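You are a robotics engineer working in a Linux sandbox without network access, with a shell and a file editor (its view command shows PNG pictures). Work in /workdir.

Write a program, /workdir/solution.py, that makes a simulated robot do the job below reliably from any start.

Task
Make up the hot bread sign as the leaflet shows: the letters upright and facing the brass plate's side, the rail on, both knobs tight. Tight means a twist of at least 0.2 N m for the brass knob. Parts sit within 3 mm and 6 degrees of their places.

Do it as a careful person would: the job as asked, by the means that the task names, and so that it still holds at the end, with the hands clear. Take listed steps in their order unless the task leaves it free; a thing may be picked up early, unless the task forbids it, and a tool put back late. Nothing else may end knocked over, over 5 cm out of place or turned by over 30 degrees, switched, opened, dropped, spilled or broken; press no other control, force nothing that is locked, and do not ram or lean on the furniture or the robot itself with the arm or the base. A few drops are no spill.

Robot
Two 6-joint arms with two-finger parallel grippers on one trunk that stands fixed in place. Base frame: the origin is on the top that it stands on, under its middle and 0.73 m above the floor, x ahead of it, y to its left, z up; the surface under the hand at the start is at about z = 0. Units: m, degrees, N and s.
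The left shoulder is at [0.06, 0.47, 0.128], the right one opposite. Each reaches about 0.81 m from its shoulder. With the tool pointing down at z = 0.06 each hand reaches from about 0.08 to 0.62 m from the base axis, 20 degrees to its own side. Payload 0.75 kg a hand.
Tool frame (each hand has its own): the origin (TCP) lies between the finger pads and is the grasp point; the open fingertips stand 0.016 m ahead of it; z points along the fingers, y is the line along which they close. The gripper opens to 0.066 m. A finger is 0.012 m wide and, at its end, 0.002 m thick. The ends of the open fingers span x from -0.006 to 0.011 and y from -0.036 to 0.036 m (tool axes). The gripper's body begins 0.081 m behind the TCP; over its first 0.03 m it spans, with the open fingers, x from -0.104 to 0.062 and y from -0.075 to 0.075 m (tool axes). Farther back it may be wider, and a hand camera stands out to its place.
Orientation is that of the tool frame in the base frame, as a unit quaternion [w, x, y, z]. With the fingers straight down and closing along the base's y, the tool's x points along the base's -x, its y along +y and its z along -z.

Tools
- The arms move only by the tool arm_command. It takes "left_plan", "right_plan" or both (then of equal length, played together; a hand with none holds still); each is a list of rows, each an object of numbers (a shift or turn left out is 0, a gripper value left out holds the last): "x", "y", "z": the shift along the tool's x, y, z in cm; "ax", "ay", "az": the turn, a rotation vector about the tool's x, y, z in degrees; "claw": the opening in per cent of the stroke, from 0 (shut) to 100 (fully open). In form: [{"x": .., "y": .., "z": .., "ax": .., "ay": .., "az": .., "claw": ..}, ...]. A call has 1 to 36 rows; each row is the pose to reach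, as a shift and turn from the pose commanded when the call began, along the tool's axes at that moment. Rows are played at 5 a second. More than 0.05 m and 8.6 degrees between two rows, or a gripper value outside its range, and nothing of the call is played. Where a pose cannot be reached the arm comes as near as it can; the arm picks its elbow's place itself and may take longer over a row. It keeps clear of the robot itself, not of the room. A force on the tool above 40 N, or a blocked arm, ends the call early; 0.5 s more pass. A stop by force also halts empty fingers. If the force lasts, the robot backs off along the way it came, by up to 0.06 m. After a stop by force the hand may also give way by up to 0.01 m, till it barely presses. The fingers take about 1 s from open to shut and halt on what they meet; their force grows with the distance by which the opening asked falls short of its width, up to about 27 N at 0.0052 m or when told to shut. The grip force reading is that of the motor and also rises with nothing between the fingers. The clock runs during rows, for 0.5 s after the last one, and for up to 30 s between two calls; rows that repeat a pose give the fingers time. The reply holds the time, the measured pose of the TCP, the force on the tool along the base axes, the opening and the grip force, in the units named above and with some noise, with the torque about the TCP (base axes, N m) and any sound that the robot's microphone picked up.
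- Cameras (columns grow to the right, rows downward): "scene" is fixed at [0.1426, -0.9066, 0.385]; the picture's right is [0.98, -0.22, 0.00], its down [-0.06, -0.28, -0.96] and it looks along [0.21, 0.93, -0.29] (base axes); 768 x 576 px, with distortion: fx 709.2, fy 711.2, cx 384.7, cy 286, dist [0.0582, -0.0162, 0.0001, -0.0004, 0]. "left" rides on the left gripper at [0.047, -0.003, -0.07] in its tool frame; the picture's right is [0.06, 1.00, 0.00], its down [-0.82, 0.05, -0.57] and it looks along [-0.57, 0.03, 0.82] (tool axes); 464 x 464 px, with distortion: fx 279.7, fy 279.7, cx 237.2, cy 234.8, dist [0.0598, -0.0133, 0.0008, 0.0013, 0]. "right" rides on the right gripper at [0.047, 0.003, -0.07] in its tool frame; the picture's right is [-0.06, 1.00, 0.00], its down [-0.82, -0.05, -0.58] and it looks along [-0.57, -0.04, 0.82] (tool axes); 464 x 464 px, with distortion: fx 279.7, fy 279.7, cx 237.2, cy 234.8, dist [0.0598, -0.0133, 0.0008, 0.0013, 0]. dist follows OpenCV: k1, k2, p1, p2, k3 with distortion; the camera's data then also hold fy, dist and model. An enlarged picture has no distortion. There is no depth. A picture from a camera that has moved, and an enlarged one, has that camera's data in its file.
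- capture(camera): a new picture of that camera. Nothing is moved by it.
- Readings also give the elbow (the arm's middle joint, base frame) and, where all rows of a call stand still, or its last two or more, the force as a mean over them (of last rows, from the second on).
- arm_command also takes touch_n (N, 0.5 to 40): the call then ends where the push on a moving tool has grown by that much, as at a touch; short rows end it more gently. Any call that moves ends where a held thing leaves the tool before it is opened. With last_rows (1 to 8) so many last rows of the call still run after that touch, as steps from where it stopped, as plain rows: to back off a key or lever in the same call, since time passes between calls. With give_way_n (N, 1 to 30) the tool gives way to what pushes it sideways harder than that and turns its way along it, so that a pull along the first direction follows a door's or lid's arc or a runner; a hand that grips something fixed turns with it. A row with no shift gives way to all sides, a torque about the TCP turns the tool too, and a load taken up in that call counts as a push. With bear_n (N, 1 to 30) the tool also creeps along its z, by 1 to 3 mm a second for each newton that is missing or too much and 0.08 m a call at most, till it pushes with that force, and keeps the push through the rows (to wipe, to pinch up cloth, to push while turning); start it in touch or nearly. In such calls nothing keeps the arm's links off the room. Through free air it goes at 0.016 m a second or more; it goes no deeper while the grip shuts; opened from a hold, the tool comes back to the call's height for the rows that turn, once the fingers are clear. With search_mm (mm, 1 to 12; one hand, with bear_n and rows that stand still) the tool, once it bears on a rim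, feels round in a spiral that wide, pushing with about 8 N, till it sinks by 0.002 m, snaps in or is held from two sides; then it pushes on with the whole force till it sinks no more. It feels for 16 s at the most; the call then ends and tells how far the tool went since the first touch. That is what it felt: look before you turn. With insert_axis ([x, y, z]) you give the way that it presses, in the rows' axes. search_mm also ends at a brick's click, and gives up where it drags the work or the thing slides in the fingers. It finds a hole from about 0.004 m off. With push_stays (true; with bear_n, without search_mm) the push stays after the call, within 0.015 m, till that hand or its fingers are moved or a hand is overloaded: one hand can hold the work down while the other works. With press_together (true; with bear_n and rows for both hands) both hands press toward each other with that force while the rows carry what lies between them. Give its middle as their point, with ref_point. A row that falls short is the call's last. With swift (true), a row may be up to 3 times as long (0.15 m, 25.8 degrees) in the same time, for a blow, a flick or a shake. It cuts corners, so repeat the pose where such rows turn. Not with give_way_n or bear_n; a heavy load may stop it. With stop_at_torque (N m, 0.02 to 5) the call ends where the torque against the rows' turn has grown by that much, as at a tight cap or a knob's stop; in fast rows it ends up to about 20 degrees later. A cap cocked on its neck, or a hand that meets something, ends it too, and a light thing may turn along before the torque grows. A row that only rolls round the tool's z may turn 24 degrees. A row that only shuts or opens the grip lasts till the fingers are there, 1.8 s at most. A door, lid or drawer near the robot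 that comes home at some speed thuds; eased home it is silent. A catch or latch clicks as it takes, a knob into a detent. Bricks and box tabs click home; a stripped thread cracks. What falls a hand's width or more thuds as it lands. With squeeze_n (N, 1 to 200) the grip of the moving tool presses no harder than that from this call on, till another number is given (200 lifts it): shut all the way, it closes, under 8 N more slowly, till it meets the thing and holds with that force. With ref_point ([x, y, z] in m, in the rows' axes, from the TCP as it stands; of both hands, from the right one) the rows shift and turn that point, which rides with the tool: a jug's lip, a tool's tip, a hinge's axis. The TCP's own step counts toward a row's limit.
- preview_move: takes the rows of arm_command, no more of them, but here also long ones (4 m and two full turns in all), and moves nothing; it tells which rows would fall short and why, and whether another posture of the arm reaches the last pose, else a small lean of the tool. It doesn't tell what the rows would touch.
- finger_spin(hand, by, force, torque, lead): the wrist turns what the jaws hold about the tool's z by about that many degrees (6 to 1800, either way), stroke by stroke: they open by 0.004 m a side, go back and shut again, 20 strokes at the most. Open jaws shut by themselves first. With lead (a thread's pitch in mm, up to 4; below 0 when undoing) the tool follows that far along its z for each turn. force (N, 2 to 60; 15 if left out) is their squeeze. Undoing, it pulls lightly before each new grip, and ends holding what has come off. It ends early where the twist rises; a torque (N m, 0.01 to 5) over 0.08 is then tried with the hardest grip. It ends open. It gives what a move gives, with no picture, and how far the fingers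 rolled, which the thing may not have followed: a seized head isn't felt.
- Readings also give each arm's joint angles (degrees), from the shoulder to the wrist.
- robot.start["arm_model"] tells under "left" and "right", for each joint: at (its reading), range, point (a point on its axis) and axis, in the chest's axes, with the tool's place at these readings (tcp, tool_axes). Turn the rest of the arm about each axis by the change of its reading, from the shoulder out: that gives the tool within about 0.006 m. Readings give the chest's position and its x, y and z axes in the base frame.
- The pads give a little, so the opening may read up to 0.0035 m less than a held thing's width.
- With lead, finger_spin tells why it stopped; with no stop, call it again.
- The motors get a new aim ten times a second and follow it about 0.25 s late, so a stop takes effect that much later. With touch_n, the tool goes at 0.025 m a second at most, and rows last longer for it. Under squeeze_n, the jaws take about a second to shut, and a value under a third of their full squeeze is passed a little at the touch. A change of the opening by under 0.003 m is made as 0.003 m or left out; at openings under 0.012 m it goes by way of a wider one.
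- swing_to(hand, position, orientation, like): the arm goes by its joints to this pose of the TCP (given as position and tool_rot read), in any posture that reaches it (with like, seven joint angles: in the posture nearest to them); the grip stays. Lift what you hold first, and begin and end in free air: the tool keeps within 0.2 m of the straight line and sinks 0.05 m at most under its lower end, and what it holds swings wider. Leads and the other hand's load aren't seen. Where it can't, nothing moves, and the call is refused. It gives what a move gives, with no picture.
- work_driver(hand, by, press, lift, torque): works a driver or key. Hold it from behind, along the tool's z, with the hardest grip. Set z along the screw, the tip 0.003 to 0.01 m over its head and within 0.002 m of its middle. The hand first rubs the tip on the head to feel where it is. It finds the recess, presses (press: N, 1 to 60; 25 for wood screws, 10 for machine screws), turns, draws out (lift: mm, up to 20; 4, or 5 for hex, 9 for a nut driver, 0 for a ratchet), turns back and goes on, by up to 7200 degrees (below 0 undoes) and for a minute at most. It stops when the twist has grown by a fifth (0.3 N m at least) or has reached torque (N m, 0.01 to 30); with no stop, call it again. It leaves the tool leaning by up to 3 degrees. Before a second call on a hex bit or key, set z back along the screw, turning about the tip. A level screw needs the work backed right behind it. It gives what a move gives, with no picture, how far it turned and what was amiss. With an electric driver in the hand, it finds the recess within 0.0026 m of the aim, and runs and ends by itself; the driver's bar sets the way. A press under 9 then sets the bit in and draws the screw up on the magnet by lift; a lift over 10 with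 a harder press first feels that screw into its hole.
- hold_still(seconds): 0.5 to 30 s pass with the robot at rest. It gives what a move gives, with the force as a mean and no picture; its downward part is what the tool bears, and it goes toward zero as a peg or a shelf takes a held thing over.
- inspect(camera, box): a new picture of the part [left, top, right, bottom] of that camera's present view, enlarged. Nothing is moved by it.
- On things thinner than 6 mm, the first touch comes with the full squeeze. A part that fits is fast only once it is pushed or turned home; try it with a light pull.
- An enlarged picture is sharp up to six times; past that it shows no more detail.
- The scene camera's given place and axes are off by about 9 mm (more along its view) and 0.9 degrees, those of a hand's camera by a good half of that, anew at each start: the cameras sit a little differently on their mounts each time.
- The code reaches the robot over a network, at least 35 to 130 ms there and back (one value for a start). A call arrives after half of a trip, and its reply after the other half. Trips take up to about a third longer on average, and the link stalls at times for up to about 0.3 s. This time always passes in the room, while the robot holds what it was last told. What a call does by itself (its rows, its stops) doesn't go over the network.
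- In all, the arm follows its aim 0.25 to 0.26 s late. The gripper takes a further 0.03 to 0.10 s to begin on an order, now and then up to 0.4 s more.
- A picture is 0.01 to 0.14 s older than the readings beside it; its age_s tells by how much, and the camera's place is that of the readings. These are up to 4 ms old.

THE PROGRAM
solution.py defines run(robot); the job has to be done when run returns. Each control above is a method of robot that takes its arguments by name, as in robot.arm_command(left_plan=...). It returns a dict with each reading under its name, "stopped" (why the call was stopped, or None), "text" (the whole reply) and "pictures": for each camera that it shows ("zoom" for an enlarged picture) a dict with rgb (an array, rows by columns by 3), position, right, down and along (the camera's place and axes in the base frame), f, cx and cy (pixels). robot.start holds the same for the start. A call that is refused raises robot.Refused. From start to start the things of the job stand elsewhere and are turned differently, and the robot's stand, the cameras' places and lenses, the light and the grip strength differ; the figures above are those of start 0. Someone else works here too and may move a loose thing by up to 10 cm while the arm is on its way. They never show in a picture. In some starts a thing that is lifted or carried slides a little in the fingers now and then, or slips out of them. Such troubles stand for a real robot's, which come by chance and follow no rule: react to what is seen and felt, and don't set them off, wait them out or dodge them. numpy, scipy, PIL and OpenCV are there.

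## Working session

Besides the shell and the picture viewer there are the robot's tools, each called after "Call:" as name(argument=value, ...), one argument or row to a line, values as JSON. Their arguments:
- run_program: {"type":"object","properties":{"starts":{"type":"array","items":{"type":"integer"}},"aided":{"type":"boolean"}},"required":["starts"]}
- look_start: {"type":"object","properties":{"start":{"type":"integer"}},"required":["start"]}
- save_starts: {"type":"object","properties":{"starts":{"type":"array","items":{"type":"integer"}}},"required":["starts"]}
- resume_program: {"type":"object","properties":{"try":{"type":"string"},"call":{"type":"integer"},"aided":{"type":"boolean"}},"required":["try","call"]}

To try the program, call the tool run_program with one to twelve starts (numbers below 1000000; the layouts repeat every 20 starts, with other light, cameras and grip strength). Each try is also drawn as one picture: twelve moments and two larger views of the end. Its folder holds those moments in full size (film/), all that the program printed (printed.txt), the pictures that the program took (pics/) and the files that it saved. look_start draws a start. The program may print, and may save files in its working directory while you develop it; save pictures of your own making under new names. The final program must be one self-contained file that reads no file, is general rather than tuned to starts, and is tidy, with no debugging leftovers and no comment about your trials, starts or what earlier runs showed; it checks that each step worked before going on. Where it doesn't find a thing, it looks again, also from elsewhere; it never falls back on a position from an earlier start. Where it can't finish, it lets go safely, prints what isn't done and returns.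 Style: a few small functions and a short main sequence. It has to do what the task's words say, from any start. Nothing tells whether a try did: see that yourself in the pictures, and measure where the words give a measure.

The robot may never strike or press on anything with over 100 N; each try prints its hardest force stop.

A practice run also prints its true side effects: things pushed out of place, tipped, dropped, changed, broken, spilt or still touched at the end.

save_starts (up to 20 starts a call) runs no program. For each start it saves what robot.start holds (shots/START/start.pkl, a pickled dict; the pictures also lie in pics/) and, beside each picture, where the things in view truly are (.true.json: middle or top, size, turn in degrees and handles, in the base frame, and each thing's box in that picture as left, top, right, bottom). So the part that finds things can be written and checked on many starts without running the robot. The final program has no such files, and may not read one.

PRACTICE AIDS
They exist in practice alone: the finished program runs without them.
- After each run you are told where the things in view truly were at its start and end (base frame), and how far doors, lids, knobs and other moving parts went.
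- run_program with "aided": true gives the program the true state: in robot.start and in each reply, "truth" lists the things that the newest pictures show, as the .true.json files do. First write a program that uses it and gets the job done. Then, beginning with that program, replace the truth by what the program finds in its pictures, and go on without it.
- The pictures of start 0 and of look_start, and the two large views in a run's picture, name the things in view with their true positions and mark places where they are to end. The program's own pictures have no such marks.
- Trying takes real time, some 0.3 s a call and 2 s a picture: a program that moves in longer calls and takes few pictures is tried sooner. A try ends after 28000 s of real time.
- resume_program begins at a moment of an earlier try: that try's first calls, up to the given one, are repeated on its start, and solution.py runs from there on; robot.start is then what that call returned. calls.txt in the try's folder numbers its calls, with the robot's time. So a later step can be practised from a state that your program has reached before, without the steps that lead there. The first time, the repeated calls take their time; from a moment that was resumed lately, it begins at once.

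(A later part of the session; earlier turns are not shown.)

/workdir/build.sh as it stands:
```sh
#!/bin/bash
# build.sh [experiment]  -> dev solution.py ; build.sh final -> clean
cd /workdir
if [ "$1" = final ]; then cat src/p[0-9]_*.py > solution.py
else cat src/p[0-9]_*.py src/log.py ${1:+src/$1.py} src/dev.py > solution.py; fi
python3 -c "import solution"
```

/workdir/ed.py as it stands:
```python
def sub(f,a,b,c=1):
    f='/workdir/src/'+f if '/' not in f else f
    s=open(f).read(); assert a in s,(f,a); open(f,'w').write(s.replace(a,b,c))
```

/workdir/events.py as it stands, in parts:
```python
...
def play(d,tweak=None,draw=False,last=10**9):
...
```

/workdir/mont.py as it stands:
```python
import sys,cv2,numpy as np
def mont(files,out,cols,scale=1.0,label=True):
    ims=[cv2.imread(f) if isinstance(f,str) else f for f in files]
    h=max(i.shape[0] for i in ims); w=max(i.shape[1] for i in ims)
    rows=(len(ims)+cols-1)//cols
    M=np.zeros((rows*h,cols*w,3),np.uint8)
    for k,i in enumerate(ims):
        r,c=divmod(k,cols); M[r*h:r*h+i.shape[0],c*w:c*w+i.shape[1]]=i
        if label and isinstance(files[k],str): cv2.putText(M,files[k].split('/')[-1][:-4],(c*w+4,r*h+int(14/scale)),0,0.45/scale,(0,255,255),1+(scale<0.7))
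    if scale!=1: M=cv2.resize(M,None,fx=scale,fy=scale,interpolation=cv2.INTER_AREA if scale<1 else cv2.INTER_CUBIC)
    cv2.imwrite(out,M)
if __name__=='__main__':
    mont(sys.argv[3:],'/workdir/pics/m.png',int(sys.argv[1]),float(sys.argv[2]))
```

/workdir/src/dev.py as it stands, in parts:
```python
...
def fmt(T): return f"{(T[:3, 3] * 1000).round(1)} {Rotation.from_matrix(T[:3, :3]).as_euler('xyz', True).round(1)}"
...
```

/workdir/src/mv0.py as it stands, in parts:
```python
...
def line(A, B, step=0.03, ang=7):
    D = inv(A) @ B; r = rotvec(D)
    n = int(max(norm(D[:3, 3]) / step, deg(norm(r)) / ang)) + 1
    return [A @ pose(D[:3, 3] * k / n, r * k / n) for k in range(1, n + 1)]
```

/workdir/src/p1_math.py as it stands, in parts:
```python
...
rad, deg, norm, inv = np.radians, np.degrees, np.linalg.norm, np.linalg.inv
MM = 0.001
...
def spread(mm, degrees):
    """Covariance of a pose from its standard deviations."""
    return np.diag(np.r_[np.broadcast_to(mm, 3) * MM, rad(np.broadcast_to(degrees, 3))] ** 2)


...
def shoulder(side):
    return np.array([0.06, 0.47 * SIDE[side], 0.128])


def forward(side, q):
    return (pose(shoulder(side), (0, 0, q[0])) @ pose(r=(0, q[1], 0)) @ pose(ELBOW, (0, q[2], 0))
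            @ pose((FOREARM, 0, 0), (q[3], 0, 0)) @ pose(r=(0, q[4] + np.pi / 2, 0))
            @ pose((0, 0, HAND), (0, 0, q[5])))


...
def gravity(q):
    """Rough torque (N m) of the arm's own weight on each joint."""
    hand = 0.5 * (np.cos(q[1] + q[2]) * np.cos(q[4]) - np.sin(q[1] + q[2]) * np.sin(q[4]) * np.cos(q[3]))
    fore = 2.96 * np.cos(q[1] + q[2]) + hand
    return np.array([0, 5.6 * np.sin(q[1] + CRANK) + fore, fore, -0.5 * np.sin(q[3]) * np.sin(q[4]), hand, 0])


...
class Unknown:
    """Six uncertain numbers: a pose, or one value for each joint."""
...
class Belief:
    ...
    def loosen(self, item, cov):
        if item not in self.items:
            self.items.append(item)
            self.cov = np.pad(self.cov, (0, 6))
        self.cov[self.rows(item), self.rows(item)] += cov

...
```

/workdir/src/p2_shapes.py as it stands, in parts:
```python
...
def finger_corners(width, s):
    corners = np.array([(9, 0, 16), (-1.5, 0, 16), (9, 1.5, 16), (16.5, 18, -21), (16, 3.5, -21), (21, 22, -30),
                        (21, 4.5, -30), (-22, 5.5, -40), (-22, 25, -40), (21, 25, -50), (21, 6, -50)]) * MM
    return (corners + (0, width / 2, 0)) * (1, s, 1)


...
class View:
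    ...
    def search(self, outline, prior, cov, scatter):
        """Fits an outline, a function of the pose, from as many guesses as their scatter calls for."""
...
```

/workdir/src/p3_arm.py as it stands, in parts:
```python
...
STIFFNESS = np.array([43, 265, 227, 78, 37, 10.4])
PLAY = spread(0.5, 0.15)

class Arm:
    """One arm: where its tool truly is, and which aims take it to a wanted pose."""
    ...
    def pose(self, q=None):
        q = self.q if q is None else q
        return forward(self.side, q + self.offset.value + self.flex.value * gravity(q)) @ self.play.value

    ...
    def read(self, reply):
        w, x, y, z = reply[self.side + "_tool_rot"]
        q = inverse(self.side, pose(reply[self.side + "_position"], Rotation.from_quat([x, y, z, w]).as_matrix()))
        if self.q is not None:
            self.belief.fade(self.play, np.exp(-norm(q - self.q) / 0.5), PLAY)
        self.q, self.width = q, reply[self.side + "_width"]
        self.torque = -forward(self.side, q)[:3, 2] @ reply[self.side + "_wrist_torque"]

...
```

```bash
cd /workdir && cat > pecks.py <<'E'
import sys,re,glob,numpy as np,cv2
N=[(0, 0), (0, 0), (0, 0.7), (0, -0.7), (0.9, 0), (-0.9, 0), (0, 1.4), (0, -1.4), (1.8, 0), (-1.8, 0)]
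P=[];Hm=[]
for d in sorted(glob.glob(f'runs/{sys.argv[1]}_*')):
    on=False
    for l in open(d+'/dev.txt'):
        w=l.split()
        if w[1]=='ROUTE': on=w[2]=='tile' and 'stops 0' in l; k=-1; prev=''
        if on and w[1] in('settle','PUSH'):
            v=np.array(eval(re.search(r'array\((\[.*?\])',l)[1]))
            if w[1]=='settle': s=v
            elif prev=='settle': k+=1; P.append((*(s[:2]+N[k]),*(v[:2]+N[k]),v[2]-5.5,k))
            else: Hm.append((round(v[2]-14,1),eval(re.findall(r'\), (\[.*?\])',l)[0])[2]))
            prev=w[1]
P=np.array(P); im=np.full((800,1400,3),255,np.uint8)
for c in(350,1050):
    for g in range(-2,3): cv2.line(im,(c+150*g,0),(c+150*g,800),(200,)*3); cv2.line(im,(0,400+150*g),(1400,400+150*g),(200,)*3)
for p in P:
    col=(0,160,0) if p[4]<-3.5 else (0,0,255) if p[4]>-1.2 else (255,0,0)
    cv2.circle(im,(int(350+150*p[0]),int(400+150*p[1])),5,col,-1 if p[5]==0 else 1); cv2.circle(im,(int(1050+150*p[2]),int(400+150*p[3])),5,col,-1 if p[5]==0 else 1)
cv2.imwrite('pics/m.png',im); print(len(P),(P[P[:,5]==0,4]<-3.5).mean(),np.sort(P[:,4]).round(1).tolist()[80:]); print([(float(a),b) for a,b in sorted(Hm)][-35:])
E
python3 pecks.py 018
```

```text
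198 0.5930232558139535 [-5.0, -4.9, -4.8, -4.7, -4.5, -4.5, -4.3, -4.2, -4.2, -4.2, -4.1, -4.0, -4.0, -3.9, -2.9, -2.3, -2.2, -2.2, -2.2, -2.0, -1.7, -1.6, -1.6, -1.5, -1.4, -1.4, -1.4, -1.4, -1.4, -1.3, -1.3, -1.3, -1.2, -1.2, -1.0, -1.0, -1.0, -1.0, -1.0, -1.0, -0.9, -0.9, -0.9, -0.9, -0.9, -0.9, -0.8, -0.8, -0.8, -0.8, -0.7, -0.7, -0.7, -0.7, -0.6, -0.6, -0.6, -0.6, -0.5, -0.5, -0.5, -0.5, -0.5, -0.5, -0.4, -0.4, -0.4, -0.4, -0.4, -0.4, -0.3, -0.3, -0.3, -0.3, -0.3, -0.3, -0.2, -0.2, -0.2, -0.2, -0.2, -0.2, -0.1, -0.1, -0.1, -0.1, 0.1, 0.1, 0.1, 0.1, 0.2, 0.2, 0.2, 0.3, 0.3, 0.4, 0.4, 0.4, 0.5, 0.5, 0.6, 0.6, 0.6, 0.7, 0.8, 0.8, 0.9, 0.9, 0.9, 1.0, 1.2, 1.2, 1.3, 1.3, 1.5, 1.7, 1.7, 1.8]
[(-11.2, 6.7), (-11.2, 13.3), (-11.2, 15.4), (-11.2, 16.6), (-11.1, 13.2), (-11.1, 15.2), (-11.1, 23.2), (-11.0, 11.2), (-11.0, 12.8), (-11.0, 13.4), (-11.0, 13.8), (-11.0, 17.3), (-11.0, 24.0), (-10.9, 12.0), (-10.9, 15.1), (-10.9, 18.0), (-10.9, 19.0), (-10.8, 10.5), (-10.8, 11.9), (-10.8, 16.3), (-10.8, 19.4), (-10.7, 12.8), (-10.7, 16.0), (-10.7, 20.8), (-10.6, 12.1), (-10.6, 18.2), (-10.5, 13.4), (-10.4, 15.9), (-10.4, 24.2), (-10.3, 13.8), (-10.3, 15.8), (-10.3, 16.3), (-10.2, 19.2), (-10.1, 19.0), (-9.1, 32.6)]
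```

View /workdir/pics/m.png

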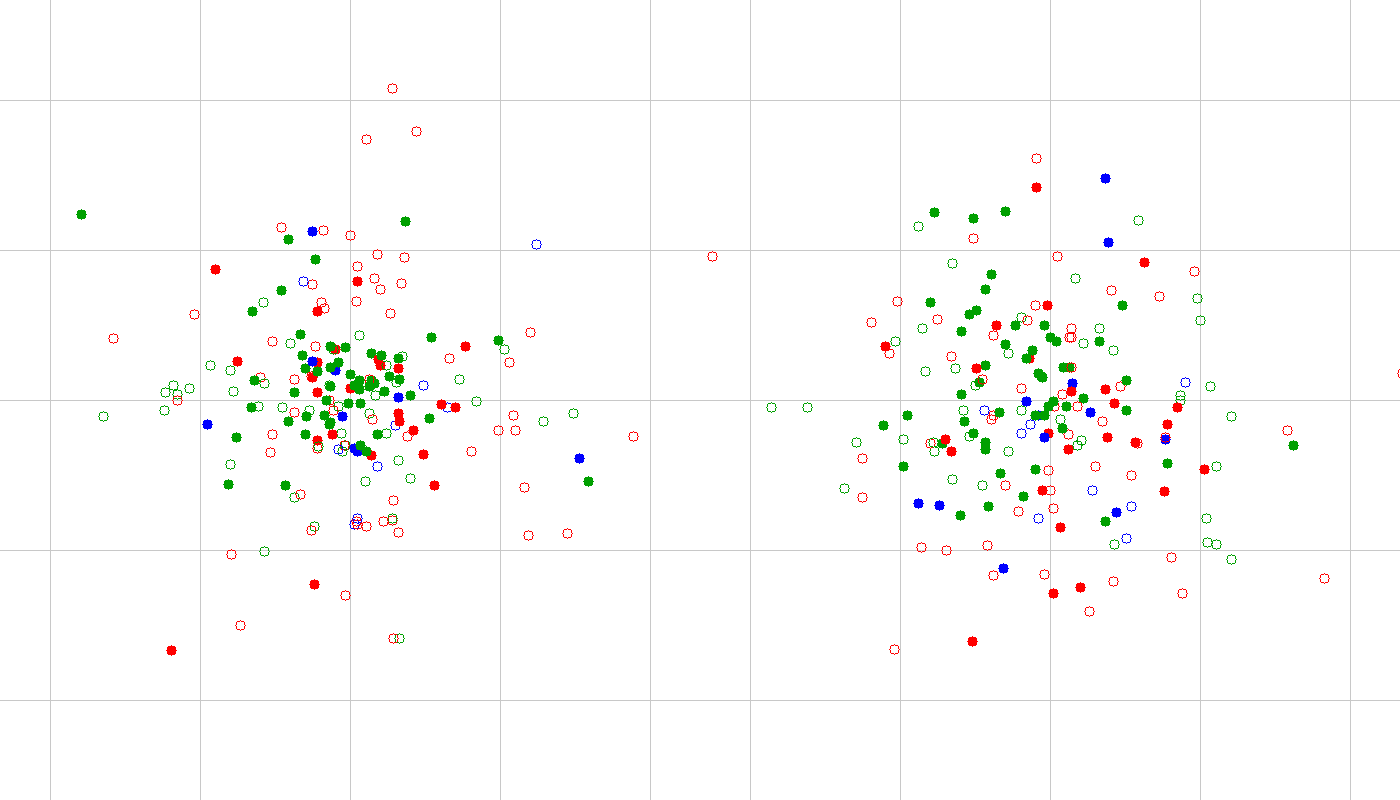

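```bash
cd /workdir && grep -h "PROBE\|SEARCH\|FROM" runs/01[0-5]*/dev.txt runs/01[0-5]*/printed.txt 2>/dev/null | cut -c1-110 | head -30; r=runs/018_start; grep -n "ROUTE tile Q" -A16 ${r}106/dev.txt | cut -c1-130 | tail -12; grep "MISSES base" ${r}105/dev.txt | head -2; python3 mont.py 3 0.65 ${r}102/f361.jpg ${r}102/f378.jpg ${r}105/f081.jpg
```

```text
28 PROBE (0, 3) [1.53 3.4 -0.36] [3.9, -8.6, 16.6]
35 PROBE (0, 2) [0.06 0.61 -4.69] [1.4, -3.3, 6.2]
42 PROBE (0, 1.5) [-0.09 0.25 -1.49] [1.0, -4.8, 11.7]
48 PROBE (0, 1) [-0.31 0.26 -4.34] [1.9, -3.1, 6.0]
53 PROBE (0, 0.5) [-0.55 0.02 -5.22] [1.6, -2.9, 5.8]
60 PROBE (0, 0) [-0.39 -0.07 -5.49] [1.3, -2.9, 6.4]
66 PROBE (0, -0.5) [-0.7 -0.43 -4.96] [2.9, -1.8, 6.3]
71 PROBE (0, -1) [-0.18 -0.09 -4.53] [2.7, -2.8, 6.6]
78 PROBE (0, -1.5) [-0.06 -0.4 -4.65] [1.1, -3.1, 6.2]
85 PROBE (0, -2) [0.84 -1.13 -0.44] [1.6, -2.7, 10.1]
90 PROBE (2.5, 0) [3.36 0.15 -0.14] [0.1, 0.7, 8.5]
97 PROBE (1.5, 0) [2. 0.45 -0.34] [5.2, -9.5, 16.7]
104 PROBE (1, 0) [0.96 0.44 -0.78] [0.6, -2.9, 9.4]
109 PROBE (-1, 0) [-0.69 -0.07 -3.93] [3.1, -1.9, 6.6]
116 PROBE (-1.5, 0) [-0.63 0.01 -3.98] [2.3, -4.2, 6.0]
121 PROBE (-2.5, 0) [-1.35 0.73 -0.8 ] [6.0, -11.9, 17.3]
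125 FROM [0.57 1.3 1.71]
126 SEARCH 137.6 [1.09 0.15 -12.74] [3.9, -6.3, 5.2]
132 FROM [-0.84 1.34 1.11]
133 SEARCH 152.4 [0.15 -0.27 -12.19] [6.7, -12.3, 6.6]
140 FROM [-0.42 -2.36 1.35]
141 SEARCH 176.1 [9.87 6.78 -1.15] [-9.2, 15.1, 9.3]
148 FROM [1.67 1.15 1.71]
149 SEARCH 199.7 [4.14 2.31 -2.19] [-0.4, -6.2, 12.1]
155 FROM [-1.87 -2.08 2.03]
156 SEARCH 216.7 [8.58 10.93 -1.54] [-6.3, 16.6, 8.7]
117-213 l sees base 0.86/216 d[-1.6 0. -0.3] [-0. 0. 0.1] -> [334.9 -7.5 -0.1] [0.1 -0. -91.4]
118-213 l sees tile 0.86/60 d[-0.7 -0.2 -0. ] [-0.3 0.7 0.1] -> [3.5 0.8 48.7] [-179.8 -1. 180. ]
119-215 settle 2 [array([0.84, 0.18, -3.47])]
120-216 l sees base 0.90/249 d[-0.1 0.1 0.2] [-0.2 -0. -0. ] -> [335.1 -7.5 -0.1] [0.1 -0. -91.4]
121-216 l sees tile 0.92/60 d[-0.1 0. 0. ] [-0. 0.1 0.1] -> [3.7 0.8 48.7] [-179.8 -1.1 179.9]
122-221 settle 5 [array([-1.79, -1.24, -0.93])]
123-222 PUSH [(array([-0.8 , -0.65, -0.3 ]), [2.8, -5.3, 4.9])]
124-223 PUSH [(array([-0.33, -0.58, 3.68]), [8.1, -12.6, 15.8])]
125-226 settle 2 [array([-0.56, -0.6 , 1.05])]
126-227 l sees base 0.91/251 d[-0.2 0.2 0.1] [-0.1 -0. 0. ] -> [335.3 -7.3 -0.1] [0.1 -0. -91.3]
127-227 l sees tile 0.88/61 d[-0.2 0.2 -0.1] [0.3 0.3 -0. ] -> [3.9 0.9 48.7] [-179.6 -1.4 180. ]
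128-232 settle 5 [array([0.24, 0.22, -0.95])]
81 r MISSES base 0.00/0 -> [299.6 -25.8 0.1] [-0. 0. -88.4]
```

View /workdir/pics/m.png

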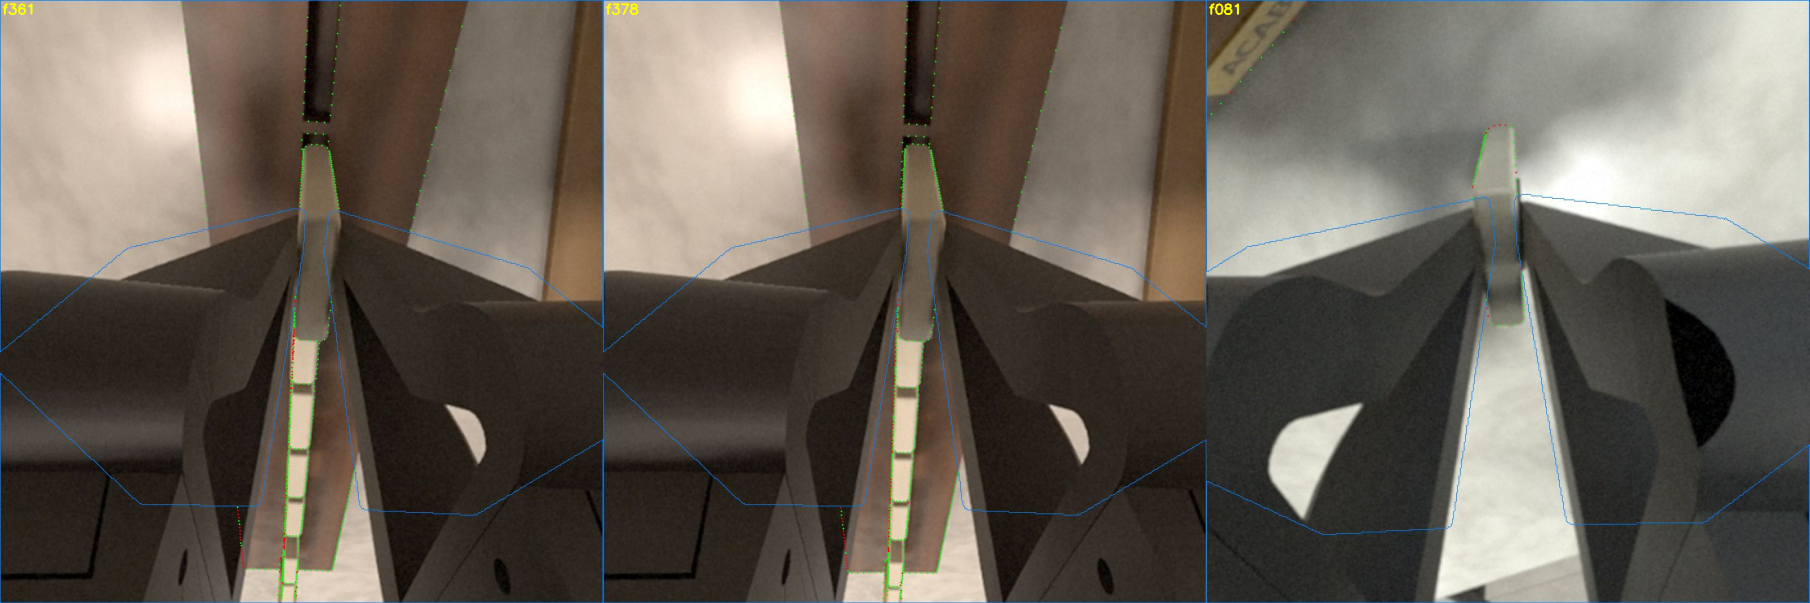

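```bash
cd /workdir && export OMP_NUM_THREADS=1 OPENBLAS_NUM_THREADS=1 && python3 - <<'E'
from ed import sub
sub('p2_shapes.py','(21, 4.5, -30), (-22, 5.5, -40), (-22, 25, -40), (21, 25, -50), (21, 6, -50)]) * MM','(21, 4.5, -30), (-22, 5.5, -40), (-22, 25, -40), (21, 25, -50), (21, 6, -50),\n                        (-32, 8, -70), (-32, 30, -70), (15, 8, -70), (15, 30, -70)]) * MM')
sub('p3_arm.py','np.exp(-norm(q - self.q) / 0.5)','np.exp(-norm(q - self.q) / PLAY_SPAN)')
sub('p3_arm.py','PLAY = spread(0.5, 0.15)','PLAY, PLAY_SPAN = spread(0.5, 0.15), 0.5')
E
./build.sh; cat > /tmp/v3.py <<'E'
_i=Arm.__init__
def i(s,side,b):
    _i(s,side,b); s.lash=Unknown(np.zeros(6)); b.loosen(s.lash,np.diag(rad([.2]*6)**2)); s.dir=np.zeros(6); s.stand=Unknown(np.eye(4)); b.loosen(s.stand,spread(2,.3))
Arm.__init__=i
_r=Arm.read
def r(s,rep):
    q=s.q; _r(s,rep)
    if q is not None: s.dir=(s.dir+(s.q-q)/rad(.3)).clip(-1,1)
Arm.read=r
def P(s,q=None):
    q=s.q if q is None else q; S=pose(shoulder(s.side))
    return S@s.stand.value@inv(S)@forward(s.side,q+s.offset.value+s.flex.value*gravity(q)+s.lash.value*s.dir)@s.play.value
Arm.pose=P
report=lambda a:f"\n{deg(a.offset.value).round(1)} {deg(a.flex.value)} {deg(a.lash.value)} {fmt(a.stand.value)}"
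E
D='runs/018_start10[2789]'; python3 events.py $D | grep -v rail; echo; python3 events.py $D 'PLAY=spread(1.5,.35);PLAY_SPAN=1' | grep -v rail; echo;  python3 events.py $D "$(cat /tmp/v3.py)" | grep -v rail
```

```text
multiprocessing.pool.RemoteTraceback: 
"""
Traceback (most recent call last):
  File "/workdir/events.py", line 62, in job
    def job(a): return play(*a)
                       ~~~~^^^^
  File "/workdir/events.py", line 34, in play
    if tweak: exec(tweak,vars(m))
              ~~~~^^^^^^^^^^^^^^^
  File "<string>", line 1
    runs/018_start107
            ^
SyntaxError: invalid decimal literal
"""

The above exception was the direct cause of the following exception:

Traceback (most recent call last):
  File "/workdir/events.py", line 76, in <module>
    r=evaluate(sorted(sum((glob.glob(g) for g in sys.argv[1].split(',')),[])),sys.argv[2] if len(sys.argv)>2 else None,len(sys.argv)>3); pickle.dump(r,open('/tmp/ev.pkl','wb'))
  File "/workdir/events.py", line 66, in evaluate
    with mp.Pool(2) as p: r=p.map(job,[(d,tweak,draw) for d in dirs],1)
                            ~~~~~^^^^^^^^^^^^^^^^^^^^^^^^^^^^^^^^^^^^^^
  File "<string>", line 1
    runs/018_start107
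            ^
SyntaxError: invalid decimal literal
multiprocessing.pool.RemoteTraceback: 
"""
Traceback (most recent call last):
  File "/workdir/events.py", line 62, in job
    def job(a): return play(*a)
                       ~~~~^^^^
  File "/workdir/events.py", line 34, in play
    if tweak: exec(tweak,vars(m))
              ~~~~^^^^^^^^^^^^^^^
  File "<string>", line 1
    runs/018_start107
            ^
SyntaxError: invalid decimal literal
"""

The above exception was the direct cause of the following exception:

Traceback (most recent call last):
  File "/workdir/events.py", line 76, in <module>
    r=evaluate(sorted(sum((glob.glob(g) for g in sys.argv[1].split(',')),[])),sys.argv[2] if len(sys.argv)>2 else None,len(sys.argv)>3); pickle.dump(r,open('/tmp/ev.pkl','wb'))
  File "/workdir/events.py", line 66, in evaluate
    with mp.Pool(2) as p: r=p.map(job,[(d,tweak,draw) for d in dirs],1)
                            ~~~~~^^^^^^^^^^^^^^^^^^^^^^^^^^^^^^^^^^^^^^
  File "<string>", line 1
    runs/018_start107
            ^
SyntaxError: invalid decimal literal
multiprocessing.pool.RemoteTraceback: 
"""
Traceback (most recent call last):
  File "/workdir/events.py", line 62, in job
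    def job(a): return play(*a)
                       ~~~~^^^^
  File "/workdir/events.py", line 34, in play
    if tweak: exec(tweak,vars(m))
              ~~~~^^^^^^^^^^^^^^^
  File "<string>", line 1
    runs/018_start107
            ^
SyntaxError: invalid decimal literal
"""

The above exception was the direct cause of the following exception:

Traceback (most recent call last):
  File "/workdir/events.py", line 76, in <module>
    r=evaluate(sorted(sum((glob.glob(g) for g in sys.argv[1].split(',')),[])),sys.argv[2] if len(sys.argv)>2 else None,len(sys.argv)>3); pickle.dump(r,open('/tmp/ev.pkl','wb'))
  File "/workdir/events.py", line 66, in evaluate
    with mp.Pool(2) as p: r=p.map(job,[(d,tweak,draw) for d in dirs],1)
                            ~~~~~^^^^^^^^^^^^^^^^^^^^^^^^^^^^^^^^^^^^^^
  File "<string>", line 1
    runs/018_start107
            ^
SyntaxError: invalid decimal literal
```

```bash
cd /workdir && export OMP_NUM_THREADS=1 OPENBLAS_NUM_THREADS=1; D='runs/018_start10[2789]'; python3 events.py "$D" 2>&1| grep -v rail | tail -24; echo; python3 events.py "$D" 'PLAY=spread(1.5,.35);PLAY_SPAN=1' 2>&1| grep -v rail | tail -24; echo;  python3 events.py "$D" "$(cat /tmp/v3.py)" 2>&1| grep -v "rail\|^$" | tail -32
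```

```text
base      n31 miss0 wide0 cnt460 sh 0.77 0.85 0.95 mm 1.2 4.5 13.2 108:19 109:28
base+kR   n6 miss1 wide0 cnt150 sh 0.46 0.54 0.76 mm 1.2 3.4 5.3 109:529 107:869
base+kR_  n3 miss0 wide0 cnt134 sh 0.62 0.64 0.74 mm 0.5 0.6 0.6 109:425 107:697
base+r    n8 miss0 wide0 cnt101 sh 0.73 0.74 0.88 mm 0.5 0.9 1.2 108:488 108:489
base+r_   n26 miss0 wide0 cnt140 sh 0.85 0.9 0.98 mm 0.3 0.5 0.7 108:493 108:492
base+t    n4 miss0 wide0 cnt362 sh 0.76 0.79 0.88 mm 1.0 1.0 1.0 102:258 108:327
base+t_   n132 miss0 wide3 cnt280 sh 0.62 0.76 0.88 mm 0.4 0.8 11.4 109:363 109:211
baseR     n4 miss1 wide0 cnt352 sh 0.58 0.61 0.71 mm 0.6 1.7 2.0 108:683 107:853
baseR_    n26 miss3 wide1 cnt179 sh 0.51 0.6 0.75 mm 0.3 1.0 1.8 109:513 109:487
base_     n36 miss0 wide0 cnt430 sh 0.74 0.76 0.88 mm 0.3 0.5 0.6 102:504 102:275
knob      n13 miss0 wide1 cnt62 sh 0.84 0.84 0.87 mm 0.2 1.5 3.9 102:543 102:575
knobH     n4 miss0 wide1 cnt36 sh 0.72 0.76 0.88 mm 0.3 2.9 3.9 109:525 109:423
knobH_    n8 miss0 wide3 cnt36 sh 0.83 0.84 0.91 mm 1.4 3.2 4.7 107:865 107:697
knobS     n2 miss0 wide0 cnt62 sh 0.84 0.84 0.84 mm 1.4 1.9 2.0 108:683 107:853
knob_     n10 miss0 wide0 cnt62 sh 0.59 0.77 0.84 mm 0.6 1.1 1.4 108:511 102:551
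rack      n44 miss0 wide0 cnt280 sh 0.82 0.87 0.92 mm 0.7 1.4 6.1 108:315 109:273
rack_     n36 miss0 wide0 cnt210 sh 0.81 0.84 0.9 mm 0.7 1.1 1.6 109:253 109:163
tile      n9 miss0 wide2 cnt86 sh 0.74 0.8 0.84 mm 1.7 7.1 8.6 107:234 107:95
tileH     n21 miss0 wide1 cnt57 sh 0.67 0.84 0.97 mm 0.7 1.1 1.5 107:491 109:282
tileH_    n160 miss0 wide6 cnt58 sh 0.76 0.86 0.97 mm 0.2 0.8 10.4 102:452 109:336
tileS_    n36 miss0 wide0 cnt58 sh 0.85 0.96 1.0 mm 0.9 4.5 6.2 102:504 108:340
tile_     n9 miss0 wide1 cnt86 sh 0.75 0.77 0.83 mm 0.9 3.4 9.4 107:97 109:297
home tile 36 [-0.21  0.01  0.44] [0.62 0.47 0.63] [1.45 1.26 1.24]
home knob 20 [ 1.52  0.35 -0.07] [0.71 1.08 0.33] [1.93 3.22 1.39]

base      n31 miss0 wide0 cnt460 sh 0.76 0.86 0.95 mm 1.6 5.4 14.5 109:28 107:19
base+kR   n6 miss1 wide0 cnt150 sh 0.48 0.55 0.76 mm 0.9 2.5 3.6 109:529 107:869
base+kR_  n3 miss0 wide0 cnt131 sh 0.6 0.64 0.78 mm 1.0 1.8 2.0 109:425 107:697
base+r    n8 miss0 wide0 cnt88 sh 0.75 0.76 0.96 mm 0.7 1.9 2.0 108:489 108:488
base+r_   n26 miss0 wide0 cnt140 sh 0.9 0.93 0.98 mm 0.4 1.3 3.7 107:618 108:492
base+t    n4 miss0 wide0 cnt360 sh 0.76 0.79 0.88 mm 1.4 1.7 1.9 102:258 108:327
base+t_   n132 miss0 wide0 cnt280 sh 0.62 0.76 0.88 mm 0.5 1.4 5.8 109:363 109:211
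baseR     n4 miss0 wide0 cnt351 sh 0.66 0.69 0.77 mm 1.6 4.8 6.1 108:683 109:518
baseR_    n26 miss2 wide0 cnt179 sh 0.44 0.6 0.77 mm 0.6 1.5 2.6 109:513 109:487
base_     n36 miss0 wide0 cnt430 sh 0.75 0.76 0.88 mm 0.4 0.7 0.8 102:504 108:367
knob      n13 miss0 wide0 cnt62 sh 0.85 0.87 0.9 mm 0.5 2.8 3.8 102:543 102:558
knobH     n4 miss0 wide0 cnt36 sh 0.73 0.78 0.9 mm 0.3 0.9 1.1 109:525 109:423
knobH_    n8 miss0 wide1 cnt36 sh 0.83 0.86 0.88 mm 1.0 2.0 2.4 107:865 107:697
knobS     n2 miss0 wide0 cnt62 sh 0.82 0.82 0.83 mm 0.5 0.6 0.6 108:683 107:853
knob_     n10 miss0 wide0 cnt62 sh 0.78 0.82 0.93 mm 1.1 1.8 3.4 108:511 107:681
rack      n44 miss0 wide0 cnt280 sh 0.82 0.87 0.93 mm 1.2 2.1 8.4 108:315 109:273
rack_     n36 miss0 wide0 cnt210 sh 0.81 0.84 0.91 mm 0.9 1.2 2.0 109:253 109:275
tile      n9 miss0 wide0 cnt86 sh 0.78 0.81 0.84 mm 1.7 2.9 3.2 108:224 107:95
tileH     n20 miss0 wide0 cnt57 sh 0.67 0.84 0.96 mm 0.7 1.1 1.3 107:491 109:282
tileH_    n161 miss0 wide6 cnt58 sh 0.76 0.86 0.96 mm 0.2 0.9 10.4 102:452 109:336
tileS_    n36 miss0 wide0 cnt58 sh 0.85 0.96 1.0 mm 0.8 5.8 6.3 102:504 108:340
tile_     n9 miss0 wide0 cnt86 sh 0.76 0.78 0.83 mm 1.4 1.9 1.9 107:97 107:236
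home tile 36 [-0.16 -0.01  0.38] [0.58 0.49 0.62] [1.4  1.3  1.28]
home knob 20 [1.48 0.19 0.08] [0.87 1.12 0.34] [1.95 3.24 1.16]

base      n31 miss0 wide0 cnt459 sh 0.76 0.88 0.95 mm 1.7 5.2 13.0 109:28 107:19
base+kR   n6 miss1 wide0 cnt150 sh 0.48 0.54 0.76 mm 1.2 2.2 2.6 109:529 107:869
base+kR_  n3 miss0 wide0 cnt136 sh 0.61 0.62 0.67 mm 0.5 0.5 0.5 109:425 108:524
base+r    n8 miss0 wide0 cnt102 sh 0.75 0.77 0.88 mm 0.3 0.8 1.4 108:488 108:489
base+r_   n26 miss0 wide0 cnt140 sh 0.89 0.92 0.98 mm 0.2 0.5 0.7 108:492 107:618
base+t    n4 miss0 wide0 cnt360 sh 0.76 0.79 0.89 mm 0.5 0.7 0.8 102:258 108:327
base+t_   n132 miss0 wide0 cnt280 sh 0.62 0.76 0.88 mm 0.4 0.7 1.6 109:363 109:211
baseR     n4 miss0 wide0 cnt350 sh 0.65 0.65 0.71 mm 1.1 1.7 1.9 108:683 107:853
baseR_    n26 miss3 wide0 cnt178 sh 0.51 0.62 0.76 mm 0.4 1.0 1.9 109:513 109:487
base_     n36 miss0 wide0 cnt430 sh 0.74 0.76 0.87 mm 0.3 0.5 0.9 102:504 102:275
knob      n13 miss0 wide0 cnt62 sh 0.84 0.87 0.9 mm 0.2 1.1 1.6 102:543 102:558
knobH     n4 miss0 wide1 cnt36 sh 0.72 0.76 0.89 mm 0.3 3.0 4.1 109:525 109:423
knobH_    n8 miss0 wide0 cnt36 sh 0.83 0.86 0.89 mm 0.4 1.0 1.5 107:865 109:419
knobS     n2 miss0 wide0 cnt62 sh 0.84 0.84 0.84 mm 1.0 1.1 1.1 107:853 108:683
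knob_     n10 miss0 wide0 cnt62 sh 0.81 0.84 0.89 mm 0.5 1.1 1.2 109:412 107:859
rack      n44 miss0 wide0 cnt280 sh 0.82 0.87 0.93 mm 0.6 1.3 4.4 108:315 109:273
rack_     n36 miss0 wide0 cnt210 sh 0.81 0.85 0.9 mm 0.5 0.9 1.0 109:253 109:275
tile      n9 miss0 wide4 cnt86 sh 0.76 0.79 0.85 mm 3.5 7.4 9.1 108:224 109:352
tileH     n20 miss0 wide0 cnt57 sh 0.67 0.85 0.96 mm 0.7 0.9 1.2 107:491 109:282
tileH_    n161 miss0 wide6 cnt58 sh 0.76 0.86 0.97 mm 0.2 0.8 10.9 102:452 109:170
tileS_    n36 miss0 wide0 cnt58 sh 0.85 0.96 1.0 mm 0.8 5.7 6.3 102:504 108:340
tile_     n9 miss0 wide2 cnt86 sh 0.75 0.77 0.83 mm 0.8 8.7 9.6 107:97 107:236
home tile 36 [-0.18 -0.02  0.46] [0.63 0.46 0.59] [1.58 1.13 1.23]
home knob 20 [ 1.59  0.32 -0.1 ] [0.75 1.11 0.35] [1.97 3.25 1.37]
[-0.   0.2 -0.5 -0.4  0.8 -3.8] [-0.    0.01 -0.08  0.17  0.5  -0.  ] [-0.01  0.   -0.03 -0.02 -0.04 -0.02] [-1.2  1.5 -0.3] [-0.1  0.1 -0. ] 
[ 0.   0.4 -0.8 -0.2  0.6  0.6] [-0.   -0.02 -0.06 -0.04 -0.09 -0.  ] [-0.01 -0.   -0.04 -0.   -0.05 -0.01] [-2.7 -0.6  0.4] [0.1 0.4 0. ]
[ 0.3 -0.3 -0.4 -1.3 -0.5 -2.5] [-0.    0.01 -0.05  0.28  0.4  -0.  ] [-0.   -0.01 -0.   -0.   -0.02 -0.  ] [-1.6 -0.1  0.8] [-0.   0.5  0. ] 
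[-1.4 -0.2 -0.6  4.9 -1.   0.3] [-0.    0.01  0.03  0.24 -0.26 -0.  ] [ 0.01  0.01 -0.    0.01 -0.01 -0.03] [-6.3 -6.9  0.5] [ 0.2  0.3 -0.1]
[-0.2  0.2 -0.1  1.7  1.3 -0.8] [ 0.   -0.02 -0.04  0.17  0.06  0.  ] [ 0.   -0.01 -0.01 -0.01 -0.02  0.01] [-0.4 -0.   0.7] [ 0.   0.1 -0. ] 
[ 0.9  0.3  0.5 -2.1 -0.6  0.2] [ 0.   -0.    0.03 -0.33 -0.19  0.  ] [-0.03  0.   -0.02 -0.   -0.01 -0.08] [1.7 2.4 1.7] [-0.3 -0.6  0.1]
[ 0.5  0.2 -0.   0.6  0.5  0.7] [ 0.    0.01 -0.03  0.24  0.04  0.  ] [-0.   -0.01  0.02 -0.   -0.    0.01] [-1.2  1.2  0.9] [-0.2 -0.1  0. ] 
[ 0.9  0.2  0.2 -0.7 -2.3  1.3] [ 0.   -0.   -0.05  0.28 -0.14  0.  ] [ 0.   -0.   -0.01  0.   -0.01  0.01] [0.2 1.  1.3] [ 0.1 -0.2  0. ]
```

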